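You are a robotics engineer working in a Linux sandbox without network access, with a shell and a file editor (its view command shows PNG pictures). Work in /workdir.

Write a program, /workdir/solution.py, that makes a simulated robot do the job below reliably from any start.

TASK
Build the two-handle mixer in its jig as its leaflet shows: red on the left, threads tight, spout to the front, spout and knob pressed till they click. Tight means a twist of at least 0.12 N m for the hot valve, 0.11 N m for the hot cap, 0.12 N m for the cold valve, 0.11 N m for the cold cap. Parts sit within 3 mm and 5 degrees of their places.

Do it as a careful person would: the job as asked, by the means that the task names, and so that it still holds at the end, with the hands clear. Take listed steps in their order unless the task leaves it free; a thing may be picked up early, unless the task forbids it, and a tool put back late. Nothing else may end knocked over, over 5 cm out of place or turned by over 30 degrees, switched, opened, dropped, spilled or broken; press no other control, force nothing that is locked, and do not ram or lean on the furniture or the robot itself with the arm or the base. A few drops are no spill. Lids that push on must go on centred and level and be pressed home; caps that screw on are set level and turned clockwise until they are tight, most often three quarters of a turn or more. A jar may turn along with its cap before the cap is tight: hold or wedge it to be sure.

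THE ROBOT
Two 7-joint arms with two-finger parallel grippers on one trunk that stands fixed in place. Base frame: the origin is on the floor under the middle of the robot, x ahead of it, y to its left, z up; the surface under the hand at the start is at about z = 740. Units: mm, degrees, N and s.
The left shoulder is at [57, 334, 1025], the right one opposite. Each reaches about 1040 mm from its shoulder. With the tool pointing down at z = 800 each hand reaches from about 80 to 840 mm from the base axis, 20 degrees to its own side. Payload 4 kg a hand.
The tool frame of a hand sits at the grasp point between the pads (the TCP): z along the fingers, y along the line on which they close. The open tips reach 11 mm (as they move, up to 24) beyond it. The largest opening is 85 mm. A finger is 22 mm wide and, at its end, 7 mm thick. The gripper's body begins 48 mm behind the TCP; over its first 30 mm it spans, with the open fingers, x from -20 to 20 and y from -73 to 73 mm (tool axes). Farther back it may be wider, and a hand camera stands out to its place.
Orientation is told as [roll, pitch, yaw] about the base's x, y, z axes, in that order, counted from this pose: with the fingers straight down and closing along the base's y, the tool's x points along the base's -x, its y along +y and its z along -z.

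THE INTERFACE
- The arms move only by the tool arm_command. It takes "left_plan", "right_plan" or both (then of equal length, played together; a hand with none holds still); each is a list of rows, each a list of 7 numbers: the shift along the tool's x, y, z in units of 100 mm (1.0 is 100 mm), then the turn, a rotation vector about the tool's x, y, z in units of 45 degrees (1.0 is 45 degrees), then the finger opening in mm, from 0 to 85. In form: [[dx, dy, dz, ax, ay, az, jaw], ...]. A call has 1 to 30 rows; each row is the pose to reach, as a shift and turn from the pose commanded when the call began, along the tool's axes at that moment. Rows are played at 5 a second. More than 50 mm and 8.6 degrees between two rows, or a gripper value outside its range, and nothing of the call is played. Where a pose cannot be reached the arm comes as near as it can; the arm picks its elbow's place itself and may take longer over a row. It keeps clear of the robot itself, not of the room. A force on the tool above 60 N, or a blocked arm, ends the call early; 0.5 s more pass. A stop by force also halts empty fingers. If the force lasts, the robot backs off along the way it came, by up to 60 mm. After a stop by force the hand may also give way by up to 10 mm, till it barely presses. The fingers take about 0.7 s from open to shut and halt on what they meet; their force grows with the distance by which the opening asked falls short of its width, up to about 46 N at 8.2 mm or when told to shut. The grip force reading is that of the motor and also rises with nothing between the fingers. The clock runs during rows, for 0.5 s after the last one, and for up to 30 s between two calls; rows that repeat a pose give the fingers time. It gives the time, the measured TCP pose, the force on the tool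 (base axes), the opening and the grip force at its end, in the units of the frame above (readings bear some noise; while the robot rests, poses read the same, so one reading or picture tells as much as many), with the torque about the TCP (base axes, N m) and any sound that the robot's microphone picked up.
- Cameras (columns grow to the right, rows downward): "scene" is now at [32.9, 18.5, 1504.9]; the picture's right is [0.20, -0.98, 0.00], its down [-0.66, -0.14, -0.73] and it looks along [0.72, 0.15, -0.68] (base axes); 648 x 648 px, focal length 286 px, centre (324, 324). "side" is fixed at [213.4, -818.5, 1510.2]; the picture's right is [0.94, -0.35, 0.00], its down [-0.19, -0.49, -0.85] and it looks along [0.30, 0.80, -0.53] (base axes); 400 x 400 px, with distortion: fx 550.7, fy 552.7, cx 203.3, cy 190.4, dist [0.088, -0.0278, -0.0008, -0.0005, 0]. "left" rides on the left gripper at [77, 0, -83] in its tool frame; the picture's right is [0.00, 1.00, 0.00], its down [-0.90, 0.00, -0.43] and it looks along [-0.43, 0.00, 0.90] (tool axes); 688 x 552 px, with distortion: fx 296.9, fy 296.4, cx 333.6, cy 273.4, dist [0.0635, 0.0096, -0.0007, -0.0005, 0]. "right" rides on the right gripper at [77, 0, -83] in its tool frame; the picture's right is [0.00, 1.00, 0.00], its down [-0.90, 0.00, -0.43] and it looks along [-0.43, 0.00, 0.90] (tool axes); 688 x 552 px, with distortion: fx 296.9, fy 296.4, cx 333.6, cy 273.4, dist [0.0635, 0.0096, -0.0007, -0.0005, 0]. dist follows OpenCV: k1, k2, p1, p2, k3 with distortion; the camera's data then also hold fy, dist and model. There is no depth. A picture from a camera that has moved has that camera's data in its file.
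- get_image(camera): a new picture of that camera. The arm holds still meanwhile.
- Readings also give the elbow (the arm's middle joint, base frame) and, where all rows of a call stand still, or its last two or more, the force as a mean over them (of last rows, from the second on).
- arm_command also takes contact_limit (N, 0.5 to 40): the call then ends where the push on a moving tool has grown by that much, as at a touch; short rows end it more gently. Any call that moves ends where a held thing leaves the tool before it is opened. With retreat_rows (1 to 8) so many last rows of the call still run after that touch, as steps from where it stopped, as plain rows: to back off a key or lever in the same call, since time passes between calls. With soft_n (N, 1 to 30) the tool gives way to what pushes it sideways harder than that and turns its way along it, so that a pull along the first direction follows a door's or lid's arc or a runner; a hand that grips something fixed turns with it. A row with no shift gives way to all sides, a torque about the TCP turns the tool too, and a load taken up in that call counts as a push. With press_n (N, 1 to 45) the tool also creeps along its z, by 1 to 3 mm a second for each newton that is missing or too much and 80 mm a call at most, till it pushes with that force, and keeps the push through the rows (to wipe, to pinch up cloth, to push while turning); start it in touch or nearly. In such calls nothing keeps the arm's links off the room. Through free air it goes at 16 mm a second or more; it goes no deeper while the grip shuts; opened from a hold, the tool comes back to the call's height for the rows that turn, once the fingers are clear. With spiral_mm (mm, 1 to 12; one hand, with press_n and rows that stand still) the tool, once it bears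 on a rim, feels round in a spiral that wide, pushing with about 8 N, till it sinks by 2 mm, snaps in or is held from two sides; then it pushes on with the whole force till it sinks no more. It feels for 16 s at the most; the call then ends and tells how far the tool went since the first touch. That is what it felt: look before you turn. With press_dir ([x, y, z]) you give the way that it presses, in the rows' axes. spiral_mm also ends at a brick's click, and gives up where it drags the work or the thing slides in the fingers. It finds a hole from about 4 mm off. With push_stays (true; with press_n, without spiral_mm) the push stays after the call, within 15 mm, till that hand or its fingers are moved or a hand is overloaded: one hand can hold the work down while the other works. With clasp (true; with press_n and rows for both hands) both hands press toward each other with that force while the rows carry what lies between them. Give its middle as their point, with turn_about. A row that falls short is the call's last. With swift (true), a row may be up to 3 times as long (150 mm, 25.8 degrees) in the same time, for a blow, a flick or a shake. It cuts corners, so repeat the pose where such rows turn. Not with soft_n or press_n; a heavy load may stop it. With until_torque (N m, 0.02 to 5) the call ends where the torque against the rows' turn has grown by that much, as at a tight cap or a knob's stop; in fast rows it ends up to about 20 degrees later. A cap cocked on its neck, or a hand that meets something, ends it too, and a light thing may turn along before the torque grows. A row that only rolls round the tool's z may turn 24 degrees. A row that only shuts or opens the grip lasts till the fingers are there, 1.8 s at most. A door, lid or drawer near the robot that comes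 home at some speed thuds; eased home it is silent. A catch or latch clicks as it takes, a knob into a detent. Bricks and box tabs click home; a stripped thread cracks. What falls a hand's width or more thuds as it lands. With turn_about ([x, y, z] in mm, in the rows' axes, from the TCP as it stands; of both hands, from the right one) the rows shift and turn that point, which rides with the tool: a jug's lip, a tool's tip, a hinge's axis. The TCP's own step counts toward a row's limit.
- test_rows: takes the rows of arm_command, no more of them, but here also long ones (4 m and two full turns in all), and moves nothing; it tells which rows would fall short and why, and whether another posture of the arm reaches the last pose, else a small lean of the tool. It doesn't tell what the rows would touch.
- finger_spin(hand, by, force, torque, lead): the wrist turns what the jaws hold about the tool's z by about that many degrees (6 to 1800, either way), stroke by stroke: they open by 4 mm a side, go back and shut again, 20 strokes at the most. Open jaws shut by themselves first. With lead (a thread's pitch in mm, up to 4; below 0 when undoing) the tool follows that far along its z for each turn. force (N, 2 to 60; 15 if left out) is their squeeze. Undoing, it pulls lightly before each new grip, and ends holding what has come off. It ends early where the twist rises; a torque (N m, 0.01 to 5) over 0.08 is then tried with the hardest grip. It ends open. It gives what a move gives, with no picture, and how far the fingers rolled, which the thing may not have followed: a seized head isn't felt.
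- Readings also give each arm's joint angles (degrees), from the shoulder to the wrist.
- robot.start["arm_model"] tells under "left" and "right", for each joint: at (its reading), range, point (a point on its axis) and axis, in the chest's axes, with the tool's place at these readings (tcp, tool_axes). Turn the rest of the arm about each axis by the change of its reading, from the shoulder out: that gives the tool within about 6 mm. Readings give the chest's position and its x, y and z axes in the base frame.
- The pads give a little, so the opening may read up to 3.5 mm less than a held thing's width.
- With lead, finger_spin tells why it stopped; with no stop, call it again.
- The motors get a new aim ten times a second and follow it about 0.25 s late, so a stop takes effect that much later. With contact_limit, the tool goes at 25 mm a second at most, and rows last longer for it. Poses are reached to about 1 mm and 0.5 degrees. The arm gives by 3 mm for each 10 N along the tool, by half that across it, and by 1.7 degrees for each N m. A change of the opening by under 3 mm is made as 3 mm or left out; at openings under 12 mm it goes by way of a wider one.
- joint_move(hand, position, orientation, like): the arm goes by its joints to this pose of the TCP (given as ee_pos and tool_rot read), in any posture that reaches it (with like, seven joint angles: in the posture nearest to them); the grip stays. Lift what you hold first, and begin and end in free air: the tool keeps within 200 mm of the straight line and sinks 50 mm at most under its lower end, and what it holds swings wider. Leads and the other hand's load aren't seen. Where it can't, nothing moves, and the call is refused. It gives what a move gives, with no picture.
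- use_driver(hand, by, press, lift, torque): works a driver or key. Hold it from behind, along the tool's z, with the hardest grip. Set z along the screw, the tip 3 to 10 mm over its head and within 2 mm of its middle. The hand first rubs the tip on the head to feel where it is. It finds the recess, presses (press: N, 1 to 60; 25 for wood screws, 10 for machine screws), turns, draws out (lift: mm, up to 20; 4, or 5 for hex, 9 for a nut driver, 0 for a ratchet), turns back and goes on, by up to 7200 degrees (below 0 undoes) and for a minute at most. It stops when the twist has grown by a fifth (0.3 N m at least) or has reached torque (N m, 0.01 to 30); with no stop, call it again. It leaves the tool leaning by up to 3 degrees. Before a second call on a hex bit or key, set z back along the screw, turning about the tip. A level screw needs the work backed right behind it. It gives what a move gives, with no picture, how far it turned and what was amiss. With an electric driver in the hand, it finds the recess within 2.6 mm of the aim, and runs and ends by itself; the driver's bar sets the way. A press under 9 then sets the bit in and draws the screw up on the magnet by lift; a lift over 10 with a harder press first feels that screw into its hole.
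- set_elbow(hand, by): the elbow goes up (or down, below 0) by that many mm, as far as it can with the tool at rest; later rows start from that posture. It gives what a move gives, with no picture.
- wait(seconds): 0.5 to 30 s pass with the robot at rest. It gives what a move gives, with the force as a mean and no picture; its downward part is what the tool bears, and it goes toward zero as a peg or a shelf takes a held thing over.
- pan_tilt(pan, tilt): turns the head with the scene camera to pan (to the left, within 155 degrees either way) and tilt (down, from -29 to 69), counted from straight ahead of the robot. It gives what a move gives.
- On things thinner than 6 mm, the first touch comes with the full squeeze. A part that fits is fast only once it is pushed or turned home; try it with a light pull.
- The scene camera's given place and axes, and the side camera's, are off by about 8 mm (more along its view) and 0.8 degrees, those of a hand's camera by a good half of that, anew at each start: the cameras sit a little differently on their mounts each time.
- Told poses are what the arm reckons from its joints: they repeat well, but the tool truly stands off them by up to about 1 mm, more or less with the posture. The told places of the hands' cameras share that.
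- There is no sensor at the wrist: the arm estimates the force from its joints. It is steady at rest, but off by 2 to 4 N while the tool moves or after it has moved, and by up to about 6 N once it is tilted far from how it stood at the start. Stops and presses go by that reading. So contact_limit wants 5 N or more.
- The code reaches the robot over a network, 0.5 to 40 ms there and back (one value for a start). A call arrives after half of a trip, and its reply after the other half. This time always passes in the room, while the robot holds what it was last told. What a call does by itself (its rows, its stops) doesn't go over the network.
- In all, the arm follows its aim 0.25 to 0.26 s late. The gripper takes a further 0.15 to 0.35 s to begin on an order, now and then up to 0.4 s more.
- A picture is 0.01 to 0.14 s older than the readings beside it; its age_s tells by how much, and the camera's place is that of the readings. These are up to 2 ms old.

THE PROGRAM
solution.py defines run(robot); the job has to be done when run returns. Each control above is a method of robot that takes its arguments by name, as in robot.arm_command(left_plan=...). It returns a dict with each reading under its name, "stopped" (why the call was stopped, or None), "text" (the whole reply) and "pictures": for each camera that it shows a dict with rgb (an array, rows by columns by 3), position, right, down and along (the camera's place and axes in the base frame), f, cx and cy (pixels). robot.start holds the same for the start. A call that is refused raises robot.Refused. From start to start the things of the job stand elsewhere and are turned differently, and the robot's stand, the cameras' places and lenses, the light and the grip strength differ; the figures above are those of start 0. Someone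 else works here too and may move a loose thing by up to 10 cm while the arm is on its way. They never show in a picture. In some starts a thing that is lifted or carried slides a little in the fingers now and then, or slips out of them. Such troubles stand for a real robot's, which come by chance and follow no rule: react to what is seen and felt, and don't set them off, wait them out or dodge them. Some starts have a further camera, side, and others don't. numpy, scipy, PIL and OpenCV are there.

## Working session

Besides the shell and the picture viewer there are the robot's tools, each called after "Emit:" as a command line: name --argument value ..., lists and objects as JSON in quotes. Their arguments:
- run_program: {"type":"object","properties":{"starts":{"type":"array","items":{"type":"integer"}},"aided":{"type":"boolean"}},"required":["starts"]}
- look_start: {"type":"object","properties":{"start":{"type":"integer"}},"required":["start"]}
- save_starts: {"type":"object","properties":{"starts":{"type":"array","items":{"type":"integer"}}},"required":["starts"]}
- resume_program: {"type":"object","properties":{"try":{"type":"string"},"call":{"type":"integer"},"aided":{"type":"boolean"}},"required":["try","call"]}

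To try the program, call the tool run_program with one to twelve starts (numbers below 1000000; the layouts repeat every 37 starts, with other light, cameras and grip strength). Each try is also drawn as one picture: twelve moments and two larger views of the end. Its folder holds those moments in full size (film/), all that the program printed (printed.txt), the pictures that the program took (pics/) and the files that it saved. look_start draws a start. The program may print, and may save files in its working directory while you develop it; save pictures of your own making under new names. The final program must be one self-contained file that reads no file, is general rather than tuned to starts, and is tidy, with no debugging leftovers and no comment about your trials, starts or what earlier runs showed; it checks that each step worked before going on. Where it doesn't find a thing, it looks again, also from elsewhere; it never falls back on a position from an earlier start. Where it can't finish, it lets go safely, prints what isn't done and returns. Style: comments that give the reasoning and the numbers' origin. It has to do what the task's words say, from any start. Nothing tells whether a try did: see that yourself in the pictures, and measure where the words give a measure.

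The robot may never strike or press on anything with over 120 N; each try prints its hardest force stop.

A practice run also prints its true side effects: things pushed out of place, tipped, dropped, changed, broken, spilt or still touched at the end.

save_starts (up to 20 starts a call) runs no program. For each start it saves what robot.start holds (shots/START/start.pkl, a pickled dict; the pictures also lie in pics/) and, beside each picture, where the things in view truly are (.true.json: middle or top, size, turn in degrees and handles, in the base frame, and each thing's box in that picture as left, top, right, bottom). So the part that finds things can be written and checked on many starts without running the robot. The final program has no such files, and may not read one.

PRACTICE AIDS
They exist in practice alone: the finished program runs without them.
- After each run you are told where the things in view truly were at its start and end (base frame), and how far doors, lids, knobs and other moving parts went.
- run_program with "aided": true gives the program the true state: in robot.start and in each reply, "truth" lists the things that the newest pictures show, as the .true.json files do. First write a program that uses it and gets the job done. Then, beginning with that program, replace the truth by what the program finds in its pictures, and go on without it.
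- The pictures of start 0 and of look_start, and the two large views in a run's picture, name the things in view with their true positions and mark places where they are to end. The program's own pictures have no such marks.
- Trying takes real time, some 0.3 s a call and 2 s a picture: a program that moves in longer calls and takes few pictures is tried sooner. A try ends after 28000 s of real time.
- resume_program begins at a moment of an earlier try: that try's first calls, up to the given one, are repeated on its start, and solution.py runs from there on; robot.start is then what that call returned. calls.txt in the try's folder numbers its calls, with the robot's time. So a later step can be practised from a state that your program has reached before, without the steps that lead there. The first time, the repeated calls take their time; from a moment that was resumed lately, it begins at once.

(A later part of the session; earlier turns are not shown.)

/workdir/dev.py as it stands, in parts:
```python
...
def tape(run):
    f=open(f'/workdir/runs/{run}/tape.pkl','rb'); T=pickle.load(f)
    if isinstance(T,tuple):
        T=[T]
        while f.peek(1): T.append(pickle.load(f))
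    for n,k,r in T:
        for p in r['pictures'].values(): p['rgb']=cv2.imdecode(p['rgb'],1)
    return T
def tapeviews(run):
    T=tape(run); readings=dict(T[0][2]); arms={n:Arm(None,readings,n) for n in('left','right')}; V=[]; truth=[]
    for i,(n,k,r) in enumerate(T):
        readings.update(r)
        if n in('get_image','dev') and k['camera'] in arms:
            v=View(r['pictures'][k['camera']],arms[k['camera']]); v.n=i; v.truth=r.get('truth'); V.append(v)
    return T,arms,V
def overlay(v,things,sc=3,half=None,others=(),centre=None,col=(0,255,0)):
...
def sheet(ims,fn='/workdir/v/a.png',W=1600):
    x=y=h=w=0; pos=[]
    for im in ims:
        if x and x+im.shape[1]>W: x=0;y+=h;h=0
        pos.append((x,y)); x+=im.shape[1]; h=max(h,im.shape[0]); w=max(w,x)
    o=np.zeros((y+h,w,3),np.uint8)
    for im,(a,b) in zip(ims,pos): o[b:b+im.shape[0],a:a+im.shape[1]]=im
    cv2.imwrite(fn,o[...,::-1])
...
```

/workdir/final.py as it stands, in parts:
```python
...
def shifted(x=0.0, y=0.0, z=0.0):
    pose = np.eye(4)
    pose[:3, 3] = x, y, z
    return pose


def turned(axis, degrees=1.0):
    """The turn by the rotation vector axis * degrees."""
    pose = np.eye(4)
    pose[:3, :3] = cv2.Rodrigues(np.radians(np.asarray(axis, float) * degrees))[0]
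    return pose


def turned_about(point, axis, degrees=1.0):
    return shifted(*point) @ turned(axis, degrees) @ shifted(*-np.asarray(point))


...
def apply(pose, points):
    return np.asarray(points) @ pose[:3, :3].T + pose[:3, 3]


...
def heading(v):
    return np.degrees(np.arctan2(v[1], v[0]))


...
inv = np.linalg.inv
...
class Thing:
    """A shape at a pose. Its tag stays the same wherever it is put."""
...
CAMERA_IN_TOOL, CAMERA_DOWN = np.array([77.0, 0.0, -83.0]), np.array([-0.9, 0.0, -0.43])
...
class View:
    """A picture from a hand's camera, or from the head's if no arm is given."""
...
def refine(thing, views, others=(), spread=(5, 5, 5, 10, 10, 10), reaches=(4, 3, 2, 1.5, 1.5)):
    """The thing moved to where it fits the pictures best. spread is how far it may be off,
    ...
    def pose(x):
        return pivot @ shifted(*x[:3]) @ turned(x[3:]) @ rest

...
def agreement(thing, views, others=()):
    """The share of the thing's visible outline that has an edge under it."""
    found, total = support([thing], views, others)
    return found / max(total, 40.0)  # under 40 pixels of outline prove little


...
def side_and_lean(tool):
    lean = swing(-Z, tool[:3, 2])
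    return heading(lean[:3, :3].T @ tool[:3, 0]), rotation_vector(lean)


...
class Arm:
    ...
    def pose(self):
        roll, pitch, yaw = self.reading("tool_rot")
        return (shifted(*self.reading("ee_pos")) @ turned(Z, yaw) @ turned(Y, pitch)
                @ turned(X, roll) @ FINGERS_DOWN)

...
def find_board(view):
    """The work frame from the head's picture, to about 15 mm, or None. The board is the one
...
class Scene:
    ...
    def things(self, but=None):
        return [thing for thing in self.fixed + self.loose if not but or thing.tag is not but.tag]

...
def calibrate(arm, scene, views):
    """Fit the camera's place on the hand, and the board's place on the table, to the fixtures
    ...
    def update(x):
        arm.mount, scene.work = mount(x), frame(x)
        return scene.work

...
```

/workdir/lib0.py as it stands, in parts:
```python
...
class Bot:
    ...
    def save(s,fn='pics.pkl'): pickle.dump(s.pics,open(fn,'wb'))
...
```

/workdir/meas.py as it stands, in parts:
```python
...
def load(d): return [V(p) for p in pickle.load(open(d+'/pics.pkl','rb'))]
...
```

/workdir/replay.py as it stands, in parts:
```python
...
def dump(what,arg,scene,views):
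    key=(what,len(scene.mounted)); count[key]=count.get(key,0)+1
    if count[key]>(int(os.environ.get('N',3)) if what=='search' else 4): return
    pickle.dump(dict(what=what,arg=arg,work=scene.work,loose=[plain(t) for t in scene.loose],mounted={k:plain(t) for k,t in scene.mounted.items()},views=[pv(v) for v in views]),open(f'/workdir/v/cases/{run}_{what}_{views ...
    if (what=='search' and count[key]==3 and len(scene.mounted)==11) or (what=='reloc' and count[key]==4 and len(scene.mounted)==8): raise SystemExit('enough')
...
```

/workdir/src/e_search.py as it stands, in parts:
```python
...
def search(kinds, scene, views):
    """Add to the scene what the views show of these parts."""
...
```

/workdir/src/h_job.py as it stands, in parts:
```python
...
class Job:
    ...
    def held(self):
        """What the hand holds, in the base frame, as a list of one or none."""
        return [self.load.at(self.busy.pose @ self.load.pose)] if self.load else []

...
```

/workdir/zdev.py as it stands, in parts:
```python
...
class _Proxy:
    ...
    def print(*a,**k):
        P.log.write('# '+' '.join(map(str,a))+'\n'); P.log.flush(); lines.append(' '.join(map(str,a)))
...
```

View /workdir/v/a.png

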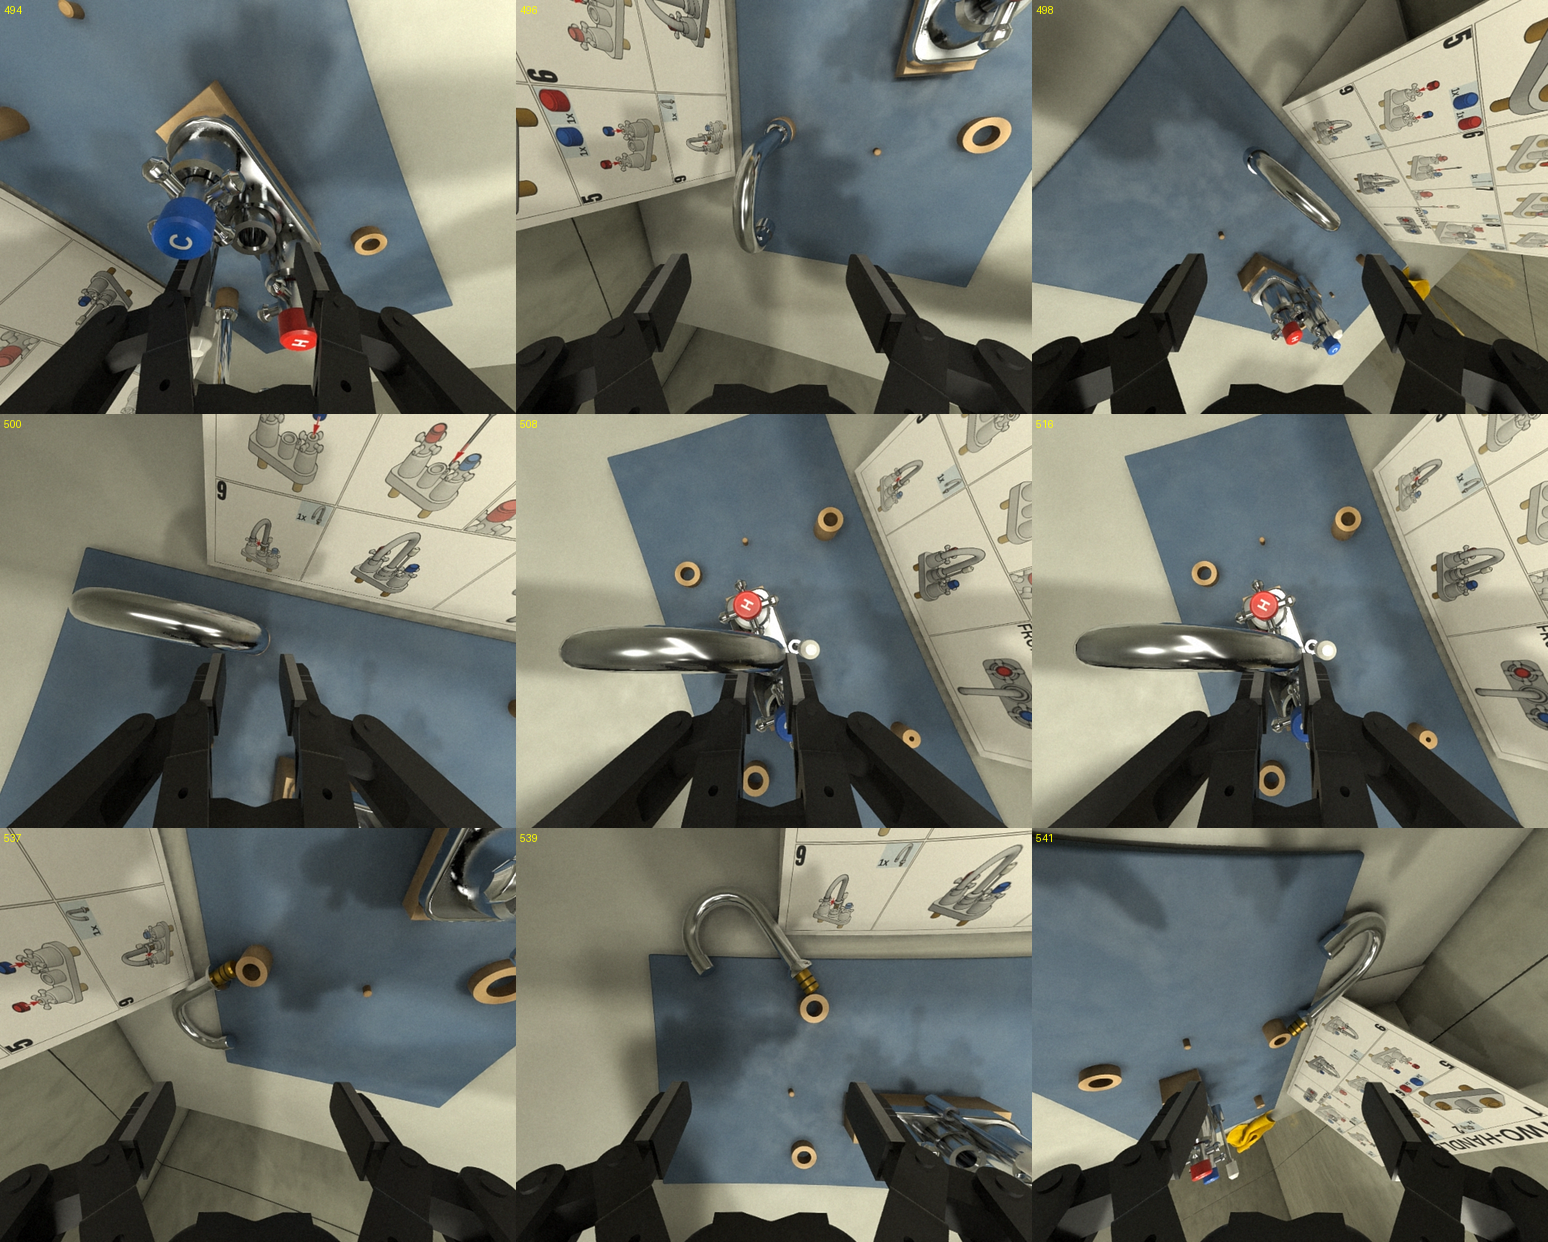

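```bash
cd /workdir && cat mk.sh; cat zdev.py; cat dev.py; cat runs/045_start1998/pics/508_left.json; grep -n "DEV" src/*.py
```

```text
#!/bin/bash
cat src/[a-h]_*.py zdev.py > solution.py
if [ -n "$1" ]; then echo "_RESUME=('/workdir/runs/$1/tape.pkl',$2)" >> solution.py; fi
python -c "import ast;ast.parse(open('solution.py').read())"


# ---- development harness (not part of the final file) ----
import pickle as _pk, time as _tm, traceback as _tb, resource as _rs
np.set_printoptions(precision=1, suppress=True, linewidth=200, legacy='1.25')
_run, _print = run, print
def _unpack(fn,upto):
    T=[]; f=open(fn,'rb')
    while len(T)<upto: T.append(_pk.load(f))
    return T
def _decoded(r): return dict(r,pictures={c:dict(p,rgb=cv2.imdecode(p['rgb'],1)) for c,p in r['pictures'].items()})
class _Proxy:
    def __init__(s, robot, tape=None):
        s._r=robot; s.Refused=robot.Refused; s.log=open('log.txt','w'); s.f=open('tape.pkl','wb'); s.n=0; s.old=tape or []
        s.start=_decoded(s.old[0][2]) if s.old else robot.start
        s.record('start',{},s.start); s.t0=_tm.process_time(); s.now=0; s.w0=_tm.time()
    def record(s,name,kw,r):
        pics={c:dict(p,rgb=cv2.imencode('.png',np.ascontiguousarray(p['rgb']),[cv2.IMWRITE_PNG_COMPRESSION,1])[1]) for c,p in (r.get('pictures') or {}).items()}
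        _pk.dump((name,kw,dict(r,pictures=pics)),s.f); s.f.flush(); s.n+=1
    def __getattr__(s, name):
        def call(**kw):
            while s.n<len(s.old) and s.old[s.n][0]=='dev': s.record('dev',s.old[s.n][1],_decoded(s.old[s.n][2]))
            n=s.n
            if n<len(s.old):
                if s.old[n][0]!=name: raise SystemExit(f'tape differs at {n}: {name} / {s.old[n][0]}')
                r=_decoded(s.old[n][2])
            else:
                if s.now>_BUDGET: raise SystemExit('budget')
                r=getattr(s._r,name)(**kw)
            s.now=r.get('time_s',s.now)
            s.record(name,kw,r)
            h=kw.get('hand') or kw.get('camera') or ('left' if 'left_plan' in kw else 'right')
            if h in ('left','right') and h+'_ee_pos' in r:
                notes=[l[:110] for l in r['text'].split('\n') if not l.startswith(('left_','right_','time_s','chest','head pan','stops so')) and 'joints allow' not in l]
                rows=kw.get(h+'_plan',[]); o={k:v for k,v in kw.items() if not k.endswith('_plan') and k not in('hand','camera','press_dir')}
                s.log.write(f"{n} t{r['time_s']} w{_tm.time()-s.w0:.0f} {h[0].upper()} {name[:5]}{len(rows) or ''} {o or ''} {r[h+'_ee_pos']} {r[h+'_tool_rot']} F{r[h+'_ft_force']} T{r[h+'_torque'][2]} g{r[h+'_finger_gap']} q{[round(q) for q in r[h+'_joint angles']]} e{[round(q) for q in r[h+'_elbow']]} {notes or ''}\n".replace(', ',','))
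                if _SPY and 'truth' in r and n>=len(s.old) and rows and 885<r[h+'_ee_pos'][2]<900 and rows[-1][6] in (0,34) and 23<r[h+'_finger_gap']<35.5 and not 25<r[h+'_finger_gap']<33.3:
                    p=s._r.get_image(camera=h); s.record('dev',{'camera':h},p)
                    s.log.write(f"## {[(t['name'][:6],t['centre'][1:],t['yaw']) for t in p['truth'] if t['name'] in ('cross handle','hot valve','cold valve','hot cap','cold cap') and abs(t['centre'][1]-r[h+'_ee_pos'][1])<30]}\n")
            else: s.log.write(f'{n} {name} {r["text"][:300]!r}\n')
            s.log.flush(); return r
        return call
_RESUME=None; _BUDGET=3500; _SPY=False; _DROPS=0; _SEED=3
_rng=np.random.default_rng(0); _dropped=set(); _travel=travel
def travel(arm,scene,goal,load=None):
    if not(load and _DROPS and load.kind+str(len(scene.mounted)) not in _dropped): return _travel(arm,scene,goal,load)
    _dropped.add(load.kind+str(len(scene.mounted)))
    if _rng.random()>_DROPS*{"rod":3.5,"spout":3,"knob":2}.get(load.kind,1): return _travel(arm,scene,goal,load)
    def sweep(poses):
        del arm.sweep
        k=int(_rng.integers(1,len(poses)+1)); arm.sweep(poses[:k]); where=arm.pose[:3,3]
        arm.jaw=min(arm.gap+16,85); arm.sweep((poses[k:]+poses[-1:]*3)[:3]); arm.grip(arm.jaw); arm.call('wait',seconds=1.0); arm.grip(0)
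        print('DROP',load.kind,k,len(poses),apply(inv(scene.work),where))
        raise Trouble('the part slipped out of the fingers')
    arm.sweep=sweep
    try: _travel(arm,scene,goal,load)
    finally: arm.__dict__.pop('sweep',None)
def run(robot):
    global print,_rng
    P=_Proxy(robot,_unpack(_RESUME[0],_RESUME[1]+1) if _RESUME else None)
    _rng=np.random.default_rng(int(abs(P.start['left_ee_pos'][0])*10)+_SEED)
    def print(*a,**k):
        P.log.write('# '+' '.join(map(str,a))+'\n'); P.log.flush(); lines.append(' '.join(map(str,a)))
    lines=[]
    try: _run(P)
    except BaseException: print(_tb.format_exc())
    _print(lines[-1][-300:] if lines else '', f'| cpu {_tm.process_time()-P.t0:.0f}s {_rs.getrusage(0).ru_maxrss//1024}MB')
_ASKEW=0; _forced=set(); _cs=Job.check_square
def _check_square(self,step):
    if step.name not in _forced and _ASKEW:
        _forced.add(step.name)
        if _rng.random()<_ASKEW:
            self.scene.loose.append(self.seated(step)); del self.scene.mounted[step.name]
            raise Trouble('askew, forced')
    _cs(self,step)
Job.check_square=_check_square
_MISS=0.7; _lw=Job.lower
def _lower(self,arm,tool,near,may_search=True):
    if self.load.kind=='rod' and not may_search and 'miss' not in _forced:
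        _forced.add('miss')
        if _rng.random()<_MISS:
            d=shifted(*4.5*towards(_rng.random()*360)); print('MISS',d[:2,3]); tool=d@tool; arm.move(d@arm.aim)
    return _lw(self,arm,tool,near,may_search)
Job.lower=_lower
import pickle,glob,json,sys,time
for f in sorted(glob.glob('/workdir/src/[a-h]_*.py')): exec(compile(open(f).read(),f,'exec'))
np.set_printoptions(precision=2,suppress=True,linewidth=170,legacy='1.25')
def tape(run):
    f=open(f'/workdir/runs/{run}/tape.pkl','rb'); T=pickle.load(f)
    if isinstance(T,tuple):
        T=[T]
        while f.peek(1): T.append(pickle.load(f))
    for n,k,r in T:
        for p in r['pictures'].values(): p['rgb']=cv2.imdecode(p['rgb'],1)
    return T
def tapeviews(run):
    T=tape(run); readings=dict(T[0][2]); arms={n:Arm(None,readings,n) for n in('left','right')}; V=[]; truth=[]
    for i,(n,k,r) in enumerate(T):
        readings.update(r)
        if n in('get_image','dev') and k['camera'] in arms:
            v=View(r['pictures'][k['camera']],arms[k['camera']]); v.n=i; v.truth=r.get('truth'); V.append(v)
    return T,arms,V
def overlay(v,things,sc=3,half=None,others=(),centre=None,col=(0,255,0)):
    c=v.project(things[0].centre if centre is None else centre)
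    if half is None: half=int(things[0].shape.radius*297/np.linalg.norm(things[0].centre-v.camera[:3,3])*1.15)+6
    if sc>20: sc=sc/(2*half)
    M=np.array([[-sc,0,sc*(c[0]+half)],[0,-sc,sc*(c[1]+half)]]); n=int(round(2*half*sc))
    im=cv2.warpAffine(v.rgb,M,(n,n),flags=cv2.INTER_CUBIC)
    for t in things:
        P,uv,nr,L=v.outline(t,[o for o in others if o.tag is not t.tag])
        for q in uv@M[:,:2].T+M[:,2]: cv2.circle(im,(int(q[0]*16),int(q[1]*16)),10,col,-1,cv2.LINE_AA,4)
    return im
def full(v,things=(),col=(0,255,0)):
    im=v.rgb.copy()
    for t in things:
        for q in v.outline(t)[1]: cv2.circle(im,(int(q[0]*16),int(q[1]*16)),4,col,-1,cv2.LINE_AA,4)
    return np.ascontiguousarray(im[::-1,::-1])
def sheet(ims,fn='/workdir/v/a.png',W=1600):
    x=y=h=w=0; pos=[]
    for im in ims:
        if x and x+im.shape[1]>W: x=0;y+=h;h=0
        pos.append((x,y)); x+=im.shape[1]; h=max(h,im.shape[0]); w=max(w,x)
    o=np.zeros((y+h,w,3),np.uint8)
    for im,(a,b) in zip(ims,pos): o[b:b+im.shape[0],a:a+im.shape[1]]=im
    cv2.imwrite(fn,o[...,::-1])
def label(im,s):
    for i,l in enumerate(str(s).split('\n')): cv2.putText(im,l,(2,12+13*i),0,0.42,(255,255,0),1,cv2.LINE_AA)
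    return im
def half(im,f=0.5): return cv2.resize(im,None,fx=f,fy=f,interpolation=cv2.INTER_AREA)
NAMES={'bell shroud':'shroud','cross handle':'handle','spout ring':'ring','waste rod':'rod','rod knob':'knob','swan spout':'spout','hot valve':'hot valve','cold valve':'cold valve','hot cap':'hot cap','cold cap':'cold cap'}
def alltruth(T):
    out=[]
    for n,k,r in T:
        for t in r.get('truth') or []:
            if t['name'] in NAMES and not any(o['name']==t['name'] and np.linalg.norm(np.subtract(o['centre'],t['centre']))<20 for o in out): out.append(t)
    return out
def near(V,c,n=4,dmax=450):
    vs=[v for v in V if v.shows(np.array([c],float),20).all() and np.linalg.norm(v.camera[:3,3]-c)<dmax]
    return sorted(vs,key=lambda v:np.linalg.norm(v.camera[:3,3]-c))[:n]
def fit_truth(t,V,others):
    kind=NAMES[t['name']]; sh=SHAPES[kind]; c=np.array(t['centre']); vs=near(V,c)
    if kind=='spout': P=[shifted(*c)@shifted(0,-46,-84)@turned(Z,90)@turned(Y,3)]
    elif t['tilt']<4: P=[shifted(*c)@turned(Z,t['yaw']+d)@shifted(*-sh.centre) for d in (0,30)]
    else: P=[shifted(*c)@turned(Z,a)@turned(Y,t['tilt'])@turned(Z,b)@shifted(*-sh.centre) for a in range(0,360,12) for b in ((0,30) if 'valve' in kind else (0,))]
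    P=sorted(P,key=lambda p:-agreement(Thing(kind,p),vs[:2]))[:4] if len(P)>4 else P
    F=[refine(Thing(kind,p),vs,others) for p in P]
    return max(F,key=lambda f:agreement(f,vs,others)),vs
def calibrated(run):
    """The tape, arms with fitted mounts, the views by call number, and a scene."""
    import os
    T,arms,V=tapeviews(run); fn=f'/workdir/v/cal_{run}.pkl'
    sv=next(r['pictures']['scene'] for n,k,r in T if n=='get_image' and k['camera']=='scene')
    if os.path.exists(fn):
        work,m=pickle.load(open(fn,'rb')); scene=Scene(work)
        for n,a in arms.items(): a.mount,a.board_colour=m[n]; a.mount_doubt=2.0
    else:
        scene=Scene(find_board(View(sv)))
        for n,a in arms.items(): calibrate(a,scene,[v for v in V if v.arm is a and v.n<50][:11 if n=='left' else 9])
        pickle.dump((scene.work,{n:(a.mount,a.board_colour) for n,a in arms.items()}),open(fn,'wb'))
    scene.keep_out=[]
    return T,arms,{v.n:v for v in V},scene
{"position": [655.4, 165.3, 1059.1], "right": [0.9387, -0.3448, 0.0021], "down": [-0.3432, -0.935, -0.0896], "along": [0.0329, 0.0833, -0.9959], "f": 296.9, "cx": 333.6, "cy": 273.4, "fy": 296.4, "dist": [0.0635, 0.0096, -0.0007, -0.0005, 0], "model": "radial", "age_s": 0.035}src/h_job.py:51:        if not arm.parked: print("unwind", arm.name)  # DEV
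src/h_job.py:94:                print("calibrated", arm.name, round(fit, 2), scene.work[:3, 3])  # DEV
src/h_job.py:101:                print("missing", self.missing())  # DEV
src/h_job.py:201:            print("measure", step.name, round(height, 1), round(score, 2), "off", apply(inv(self.scene.work), part.centre)[:2] - (step.x, step.y), "yaw", round(heading(part.pose[:3, 0]), 1), self.scene.work[:2, 3])  # DEV
src/h_job.py:229:        print("plan", step.name, direct, arm.name, round(plan.cost, 1), part.centre, round(tilt(part.pose)), "lean", round(angle((plan.take @ plan.grasp)[:3, 2], -Z)), round(angle((plan.put @ plan.grasp)[:3, 2], -Z)))  # DEV
src/h_job.py:278:        print("  before", round(fit, 2), seen.centre - part.centre)  # DEV
src/h_job.py:314:        print("  lower", round(short, 1))  # DEV
src/h_job.py:319:            print("  spiral", round(short, 1), arm.pose[:3, 3] - tool[:3, 3])  # DEV
src/h_job.py:329:        print("  rod", round(score, 2), apply(inv(self.scene.work) @ rod.pose, 95 * Z), "was", apply(self.scene.mounted["rod"].pose, 95 * Z))  # DEV
src/h_job.py:406:        print("screw", step.name, arm.name, stroke, round(angle(grasp[:3, 2], -Z)))  # DEV
src/h_job.py:425:            print("  stroke", round(total + wrap(-heading(across) - stroke / 2) + stroke / 2), "stopped" if stopped else "", arm.gap)  # DEV
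src/h_job.py:489:            print("  press", force, arm.reading("ft_force"), apply(arm.pose, tip_reach(arm.gap) * Z) - point, self.readings.get("clicked"))  # DEV
src/h_job.py:510:        print("touch knob", arm.name, top, round(angle(tool[:3, 2], -Z)))  # DEV
src/h_job.py:531:        print("hold knob", arm.name, round(plan.cost, 1), round(tilt(knob.pose), 1), "lean", round(angle(tool[:3, 2], -Z)))  # DEV
src/h_job.py:556:        print("spout", arm.name, round(off), round(angle(grasp[:3, 2], -Z)))  # DEV
src/h_job.py:646:        print(__import__("traceback").format_exc())  # DEV
```

```bash
cd /workdir && python - <<'EOF'
from PIL import Image
r='runs/045_start1998/pics/'
a=[Image.open(r+f'{n}_left.png').convert('RGB').crop((40,200,480,552)).resize((770,616),Image.LANCZOS) for n in (508,516)]
o=Image.new('RGB',(1540,616)); o.paste(a[0],(0,0)); o.paste(a[1],(770,0)); o.save('v/b.png')
EOF
```

```text
(no output)
```

View /workdir/v/b.png

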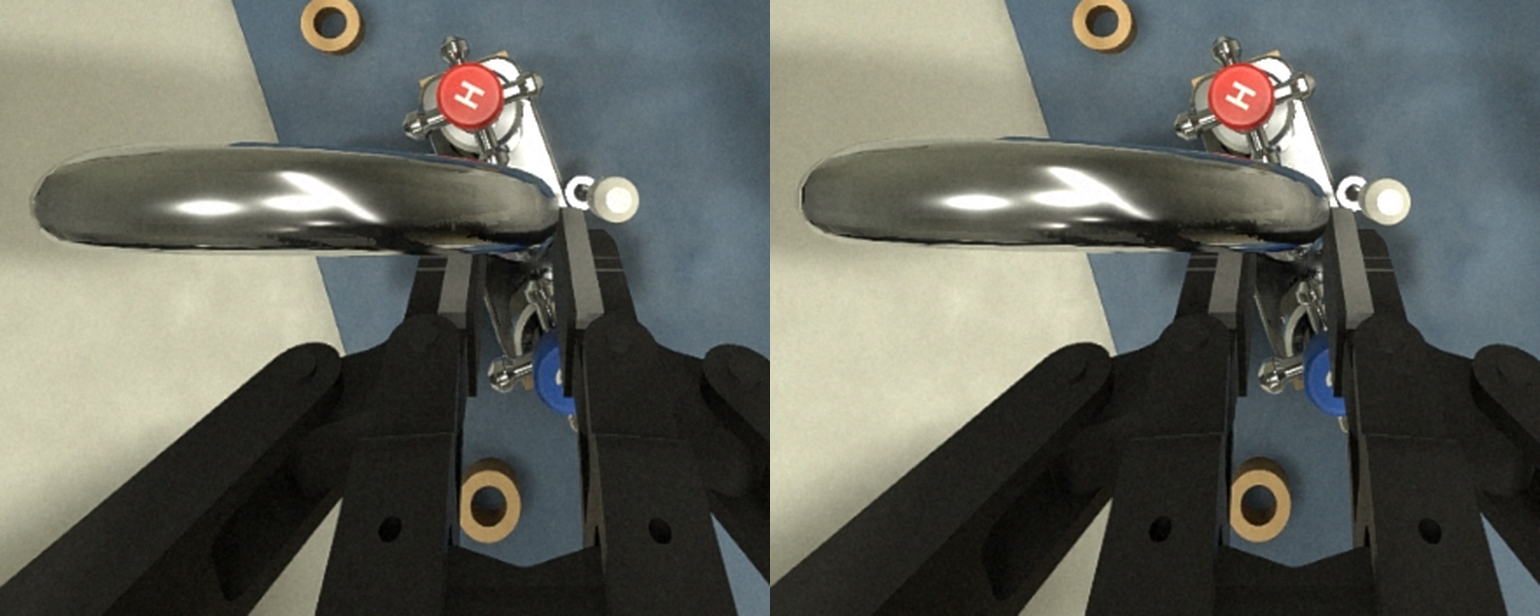

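```bash
cd /workdir && for r in runs/03[468]_* runs/04[13]_*; do echo -n "${r#runs/} "; awk '/^# plan spout/{f=1} f&&/^# (plan|  lower|  spiral|spout:|DROP)/{printf "%s | ", substr($0,3,70)}' $r/log.txt | sed 's/plan spout//g; s/\[[^]]*\]//g; s/  */ /g' | cut -c1-200; echo; done
```

```text
034_start10  True left 3.3 3 lean 29 30 | lower -2.3 | 

034_start12  True left 2.9 3 lean 7 10 | lower -1.9 | 

034_start16  True left 3.7 3 lean 40 40 | lower -2.0 | 

034_start18  True left 4.1 3 lean 41 40 | lower -1.9 | 

034_start19  True left 5.2 2 lean 18 20 | lower -1.2 | 

034_start20  True left 4.4 3 lean 40 40 | lower -2.5 | 

034_start23  True left 3.4 3 lean 7 10 | lower -2.0 | 

034_start24  True left 4.9 3 lean 40 40 | lower -0.4 | 

034_start4  True left 3.9 4 lean 40 40 | lower -1.1 | 

036_start25  True left 3.4 3 lean 40 40 | lower -2.2 | 

036_start26  True left 3.6 3 lean 40 40 | lower -2.6 | 

036_start27  True right 2.7 5 lean 27 30 | spout: the part slipped out of the fingers | True left 6.8 93 lean 23 70 | lower 0.9 | 

036_start28  True left 3.3 3 lean 30 30 | spout: the part slipped out of the fingers | True left 6.2 94 lean 17 80 | lower 0.2 | 

036_start29  True left 4.3 3 lean 40 40 | lower -2.4 | 

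036_start30  True left 3.6 3 lean 8 10 | lower -2.8 | 

036_start31  True left 3.4 3 lean 30 30 | lower -1.1 | 

036_start33  True left 3.5 3 lean 41 40 | lower 3.0 | 

036_start34 
038_start15  True left 3.4 3 lean 41 40 | lower -1.4 | 

038_start21  True left 4.0 4 lean 30 30 | lower -2.3 | spout: the spout isn't on its seat | spout: the spout isn't where it was | True left 4.2 77 lean 32 50 | lower -2.3 | spout: the spout isn't on its seat | sp

038_start3  True left 3.8 4 lean 40 40 | lower -2.1 | 

038_start34  True left 3.7 3 lean 40 40 | lower -2.7 | 

038_start35  True left 3.1 3 lean 7 10 | lower 22.0 | spiral -0.6 | 

038_start36  True left 3.4 3 lean 41 40 | lower -2.9 | 

038_start6  True right 2.8 4 lean 28 30 | lower -2.1 | 

038_start66  True left 4.1 3 lean 41 40 | lower -1.2 | 

038_start70  True left 3.7 3 lean 40 40 | lower -2.0 | 

041_start111  True left 3.2 3 lean 30 30 | lower -2.1 | 

041_start113  True left 2.6 3 lean 7 10 | lower -1.6 | 

041_start116 
041_start118  True left 3.1 3 lean 40 40 | lower -1.9 | 

041_start124  True left 3.6 3 lean 41 40 | lower -1.2 | 

041_start125  True left 4.0 3 lean 41 40 | lower -1.9 | 

041_start128  True left 3.4 3 lean 41 40 | lower -1.9 | 

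041_start132  True left 3.6 4 lean 40 40 | lower -1.5 | 

041_start143  True left 4.2 4 lean 40 40 | lower -1.1 | 

043_start200  True left 3.4 3 lean 41 40 | lower -1.2 | 

043_start205  True left 4.1 3 lean 41 40 | lower -2.0 | 

043_start209  True left 4.8 3 lean 41 40 | lower -2.2 | 

043_start215  True left 3.3 3 lean 7 10 | lower -2.1 | 

043_start226  True left 3.8 4 lean 40 40 | lower -1.8 | 

043_start232  True left 3.3 3 lean 30 30 | lower -2.3 | 

043_start235  True left 3.6 3 lean 41 40 | lower -0.8 | 

043_start239  True left 3.4 3 lean 41 40 | lower -2.0 | 

043_start246  True left 4.7 3 lean 41 40 | lower 3.3 | 
```

```bash
cd /workdir && cat > raw.py <<'EOF'
from dev import *
import os
class FakeArm:
    def __init__(s,name): s.name=name; s.mount=np.eye(4); s.mount_doubt=6.0; s.pose=np.eye(4); s.gap=85.0
CAM=np.eye(4); CAM[:3,3]=CAMERA_IN_TOOL
def rawviews(run,gaps={}):
    T=tape('043_start200'); r=next(r for n,k,r in T if n=='get_image' and k['camera']=='left')
    arm=Arm(None,dict(T[0][2]),'left'); arm.readings.update(r); v=View(r['pictures']['left'],arm); C=inv(v.tool)@v.told
    arms={n:FakeArm(n) for n in('left','right')}; V={}; sv=None
    for p in sorted(glob.glob(f'runs/{run}/pics/*.png'),key=lambda p:int(os.path.basename(p).split('_')[0])):
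        n,c=os.path.basename(p)[:-4].split('_'); n=int(n)
        if n==0: continue
        d=json.load(open(p[:-4]+'.json')); d['rgb']=cv2.imread(p)[...,::-1]
        if c=='scene': sv=sv or View(d); continue
        told=shifted(*d['position']); told[:3,:3]=np.stack([d[a] for a in('right','down','along')],1)
        arms[c].pose=told@inv(C); arms[c].gap=gaps.get(n,85.0)
        V[n]=View(d,arms[c]); V[n].n=n
    fn=f'/workdir/v/rawcal_{run}.pkl'
    if os.path.exists(fn):
        work,m=pickle.load(open(fn,'rb')); scene=Scene(work)
        for n,a in arms.items(): a.mount,a.board_colour=m[n]; a.mount_doubt=2.0
    else:
        scene=Scene(find_board(sv))
        for n,a in arms.items(): print(calibrate(a,scene,[v for v in V.values() if v.arm is a][:11 if n=='left' else 9]))
        pickle.dump((scene.work,{n:(a.mount,a.board_colour) for n,a in arms.items()}),open(fn,'wb'))
    scene.keep_out=[]
    return V,scene
EOF
cat > t72.py <<'EOF'
from raw import *
V,scene=rawviews('045_start1998',{500:32,508:17,516:17})
print(scene.work[:3,3],heading(scene.work[:3,0]))
vs=[V[496],V[498],V[500]]
search(['spout'],scene,vs); sp=scene.loose[0]; sp=refine(sp,vs,scene.things(sp))
print('stand',apply(inv(scene.work),sp.pose[:3,3]),sp.pose[:3,2],heading(sp.pose[:3,0]),agreement(sp,vs))
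tool=V[500].tool@shifted(z=40); held=inv(tool)@sp.pose
print('held',held)
ims=[overlay(V[500],[sp],sc=520)]
for n in(508,516):
    v=V[n]; t=Thing('spout',v.tool@held); print(n,'tool',v.tool[:3,3],side_and_lean(v.tool),'foot',apply(inv(scene.work),t.pose[:3,3]),t.pose[:3,2],agreement(t,[v]))
    ims.append(overlay(v,[t],sc=520,half=190))
    f=refine(t,[v],spread=(2,2,2,4,4,4),reaches=(10,8,6,4,3,2,1.5)); print('  fit foot',apply(inv(scene.work),f.pose[:3,3]),f.pose[:3,2],agreement(f,[v]))
    ims.append(overlay(v,[f],sc=520,half=190))
sheet(ims)
EOF
python t72.py
```

```text
0.6447968507377323
0.6393128354188505
[650.2  150.49 750.  ] 0.04316336563294475
stand [140.28 139.85  -0.49] [-0.    0.04  1.  ] 90.67824648461142 0.6769192427777457
held [[  -0.81   -0.41    0.41 -232.01]
 [  -0.56    0.75   -0.36 -143.34]
 [  -0.16   -0.53   -0.84  199.39]
 [   0.      0.      0.      1.  ]]
508 tool [ 782.15  -69.71 1054.06] (0.4018312750266203, array([ 22.62, -25.27,   0.  ])) foot [-8.17  4.68 94.47] [-0.01 -0.01  1.  ] 0.05407145415456109
  fit foot [-0.93  3.82 95.04] [-0.05  0.    1.  ] 0.17308513738554004
516 tool [ 784.3   -68.02 1053.64] (0.6409270652532902, array([ 22.57, -24.86,   0.  ])) foot [-8.2   5.14 94.18] [-0.   -0.01  1.  ] 0.06500652298275417
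  fit foot [-0.81  5.01 93.19] [-0.04  0.    1.  ] 0.19067047006977939
```

```bash
cd /workdir && python - <<'EOF'
from dev import *
T,arms,V=tapeviews('043_start200'); C=inv(V[0].tool)@V[0].told; print(C); np.save('v/C.npy',C)
EOF
sed -i "s|^    T=tape('043_start200').*|    C=np.load('/workdir/v/C.npy')|; /^    arm=Arm(None,dict/d" raw.py; rm v/rawcal_*; python t72.py
```

```text
[[  0.    -0.9   -0.43  76.99]
 [  1.     0.    -0.    -0.02]
 [  0.    -0.43   0.9  -82.71]
 [  0.     0.     0.     1.  ]]
0.6571497007256575
0.6672701336406606
[650.21 150.53 750.  ] 0.05581750164557537
stand [140.35 139.76  -0.39] [-0.    0.04  1.  ] 90.68483994493326 0.6782544471395463
held [[  0.17  -0.85   0.5  -44.58]
 [ -0.98  -0.2   -0.     0.6 ]
 [  0.1   -0.49  -0.87  93.22]
 [  0.     0.     0.     1.  ]]
508 tool [647.47 142.63 948.69] (69.84878393362145, array([ 28.73, -10.76,   0.  ])) foot [ 1.34  0.42 95.77] [-0.01 -0.01  1.  ] 0.09142446217146107
  fit foot [ 1.65 -5.02 95.33] [-0.01  0.04  1.  ] 0.1880360852565997
516 tool [648.07 143.4  948.4 ] (70.04505590858597, array([ 28.62, -10.34,  -0.  ])) foot [ 1.35  0.94 95.44] [-0.   -0.01  1.  ] 0.10887437840631452
  fit foot [ 8.61 -0.51 96.  ] [-0.06  0.01  1.  ] 0.17212788966956855
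```

View /workdir/v/a.png

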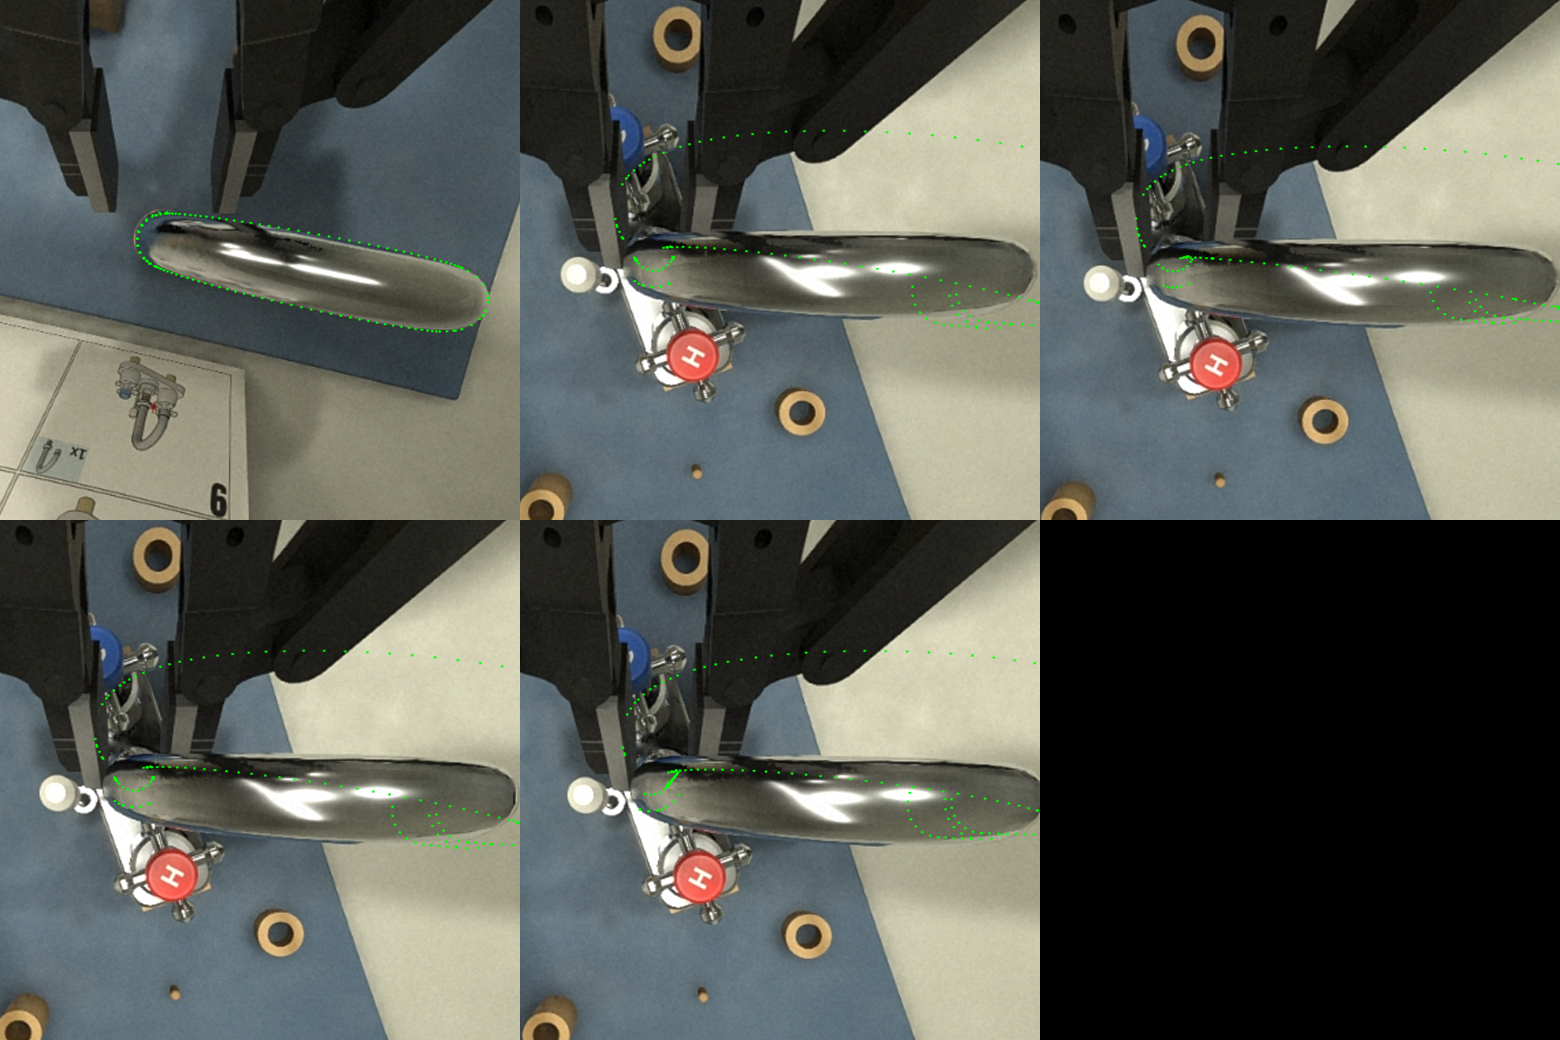

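```bash
cd /workdir && cat >> t72.py <<'EOF'
ims=[]
t0=time.time()
for n in(508,516):
    v=V[n]; R=[]
    for d in range(0,60,3):
      for sw in range(-15,16,3):
        for spin in (-12,-8,-4,0,4,8):
            p=v.tool@turned_about((0,0,12),Y,sw)@held@shifted(z=-d)@turned(Z,spin)
            R.append((agreement(Thing('spout',p),[v]),d,sw,spin,p))
    R.sort(key=lambda r:-r[0])
    for r in R[:6]:
        f=refine(Thing('spout',r[4]),[v],spread=(2,2,2,3,3,3),reaches=(6,4,3,2,1.5))
        h=inv(v.tool)@f.pose
        print(n,np.round(r[0],2),r[1:4],'foot',apply(inv(scene.work),f.pose[:3,3]),f.pose[:3,2],round(heading(f.pose[:3,0])),round(agreement(f,[v]),2),'pad in spout',apply(inv(h),(0,0,12)))
        if r is R[0] or r is R[1] or r is R[2]: ims.append(overlay(v,[f],sc=520,half=190))
print(time.time()-t0)
sheet(ims)
EOF
python t72.py | tail -13
```

```text
508 0.28 (30, -15, 4) foot [ -7.14 -22.22  64.44] [0.07 0.2  0.98] 154 0.38 pad in spout [ -0.2    5.2  125.62]
508 0.27 (45, -15, 0) foot [-13.09 -33.91  53.66] [0.09 0.25 0.96] 150 0.22 pad in spout [ -2.06   2.91 138.93]
508 0.27 (42, -15, 0) foot [ -9.23 -34.55  57.79] [0.07 0.26 0.96] 149 0.29 pad in spout [ -0.02   2.42 134.8 ]
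508 0.27 (39, -15, 0) foot [ -9.17 -32.22  59.4 ] [0.07 0.25 0.96] 150 0.29 pad in spout [ -1.21   3.72 132.67]
508 0.26 (39, -12, 0) foot [ -8.95 -23.56  57.14] [0.08 0.17 0.98] 148 0.29 pad in spout [  0.91   2.06 133.22]
508 0.26 (33, -15, 4) foot [ -7.9  -25.22  64.37] [0.06 0.21 0.97] 154 0.37 pad in spout [ -1.43   3.93 126.28]
516 0.31 (54, -15, -4) foot [-10.75 -39.66  50.07] [0.08 0.29 0.96] 146 0.31 pad in spout [ -1.44   2.48 143.57]
516 0.31 (57, -12, 0) foot [ -4.   -28.34  43.11] [0.03 0.22 0.98] 152 0.34 pad in spout [ -2.17   4.65 147.4 ]
516 0.3 (54, -12, 0) foot [ -3.48 -27.    45.18] [0.02 0.2  0.98] 151 0.33 pad in spout [ -1.9    3.32 145.15]
516 0.28 (54, -12, -4) foot [ -6.58 -27.45  44.51] [0.06 0.2  0.98] 147 0.33 pad in spout [  0.07   3.69 146.01]
516 0.28 (51, -12, 0) foot [ -9.07 -26.35  45.3 ] [0.07 0.18 0.98] 149 0.3 pad in spout [  0.37   2.14 145.2 ]
516 0.27 (21, -15, 4) foot [ -8.2  -25.13  75.67] [0.08 0.24 0.97] 155 0.36 pad in spout [ -0.27   3.82 115.09]
6.778845548629761
```

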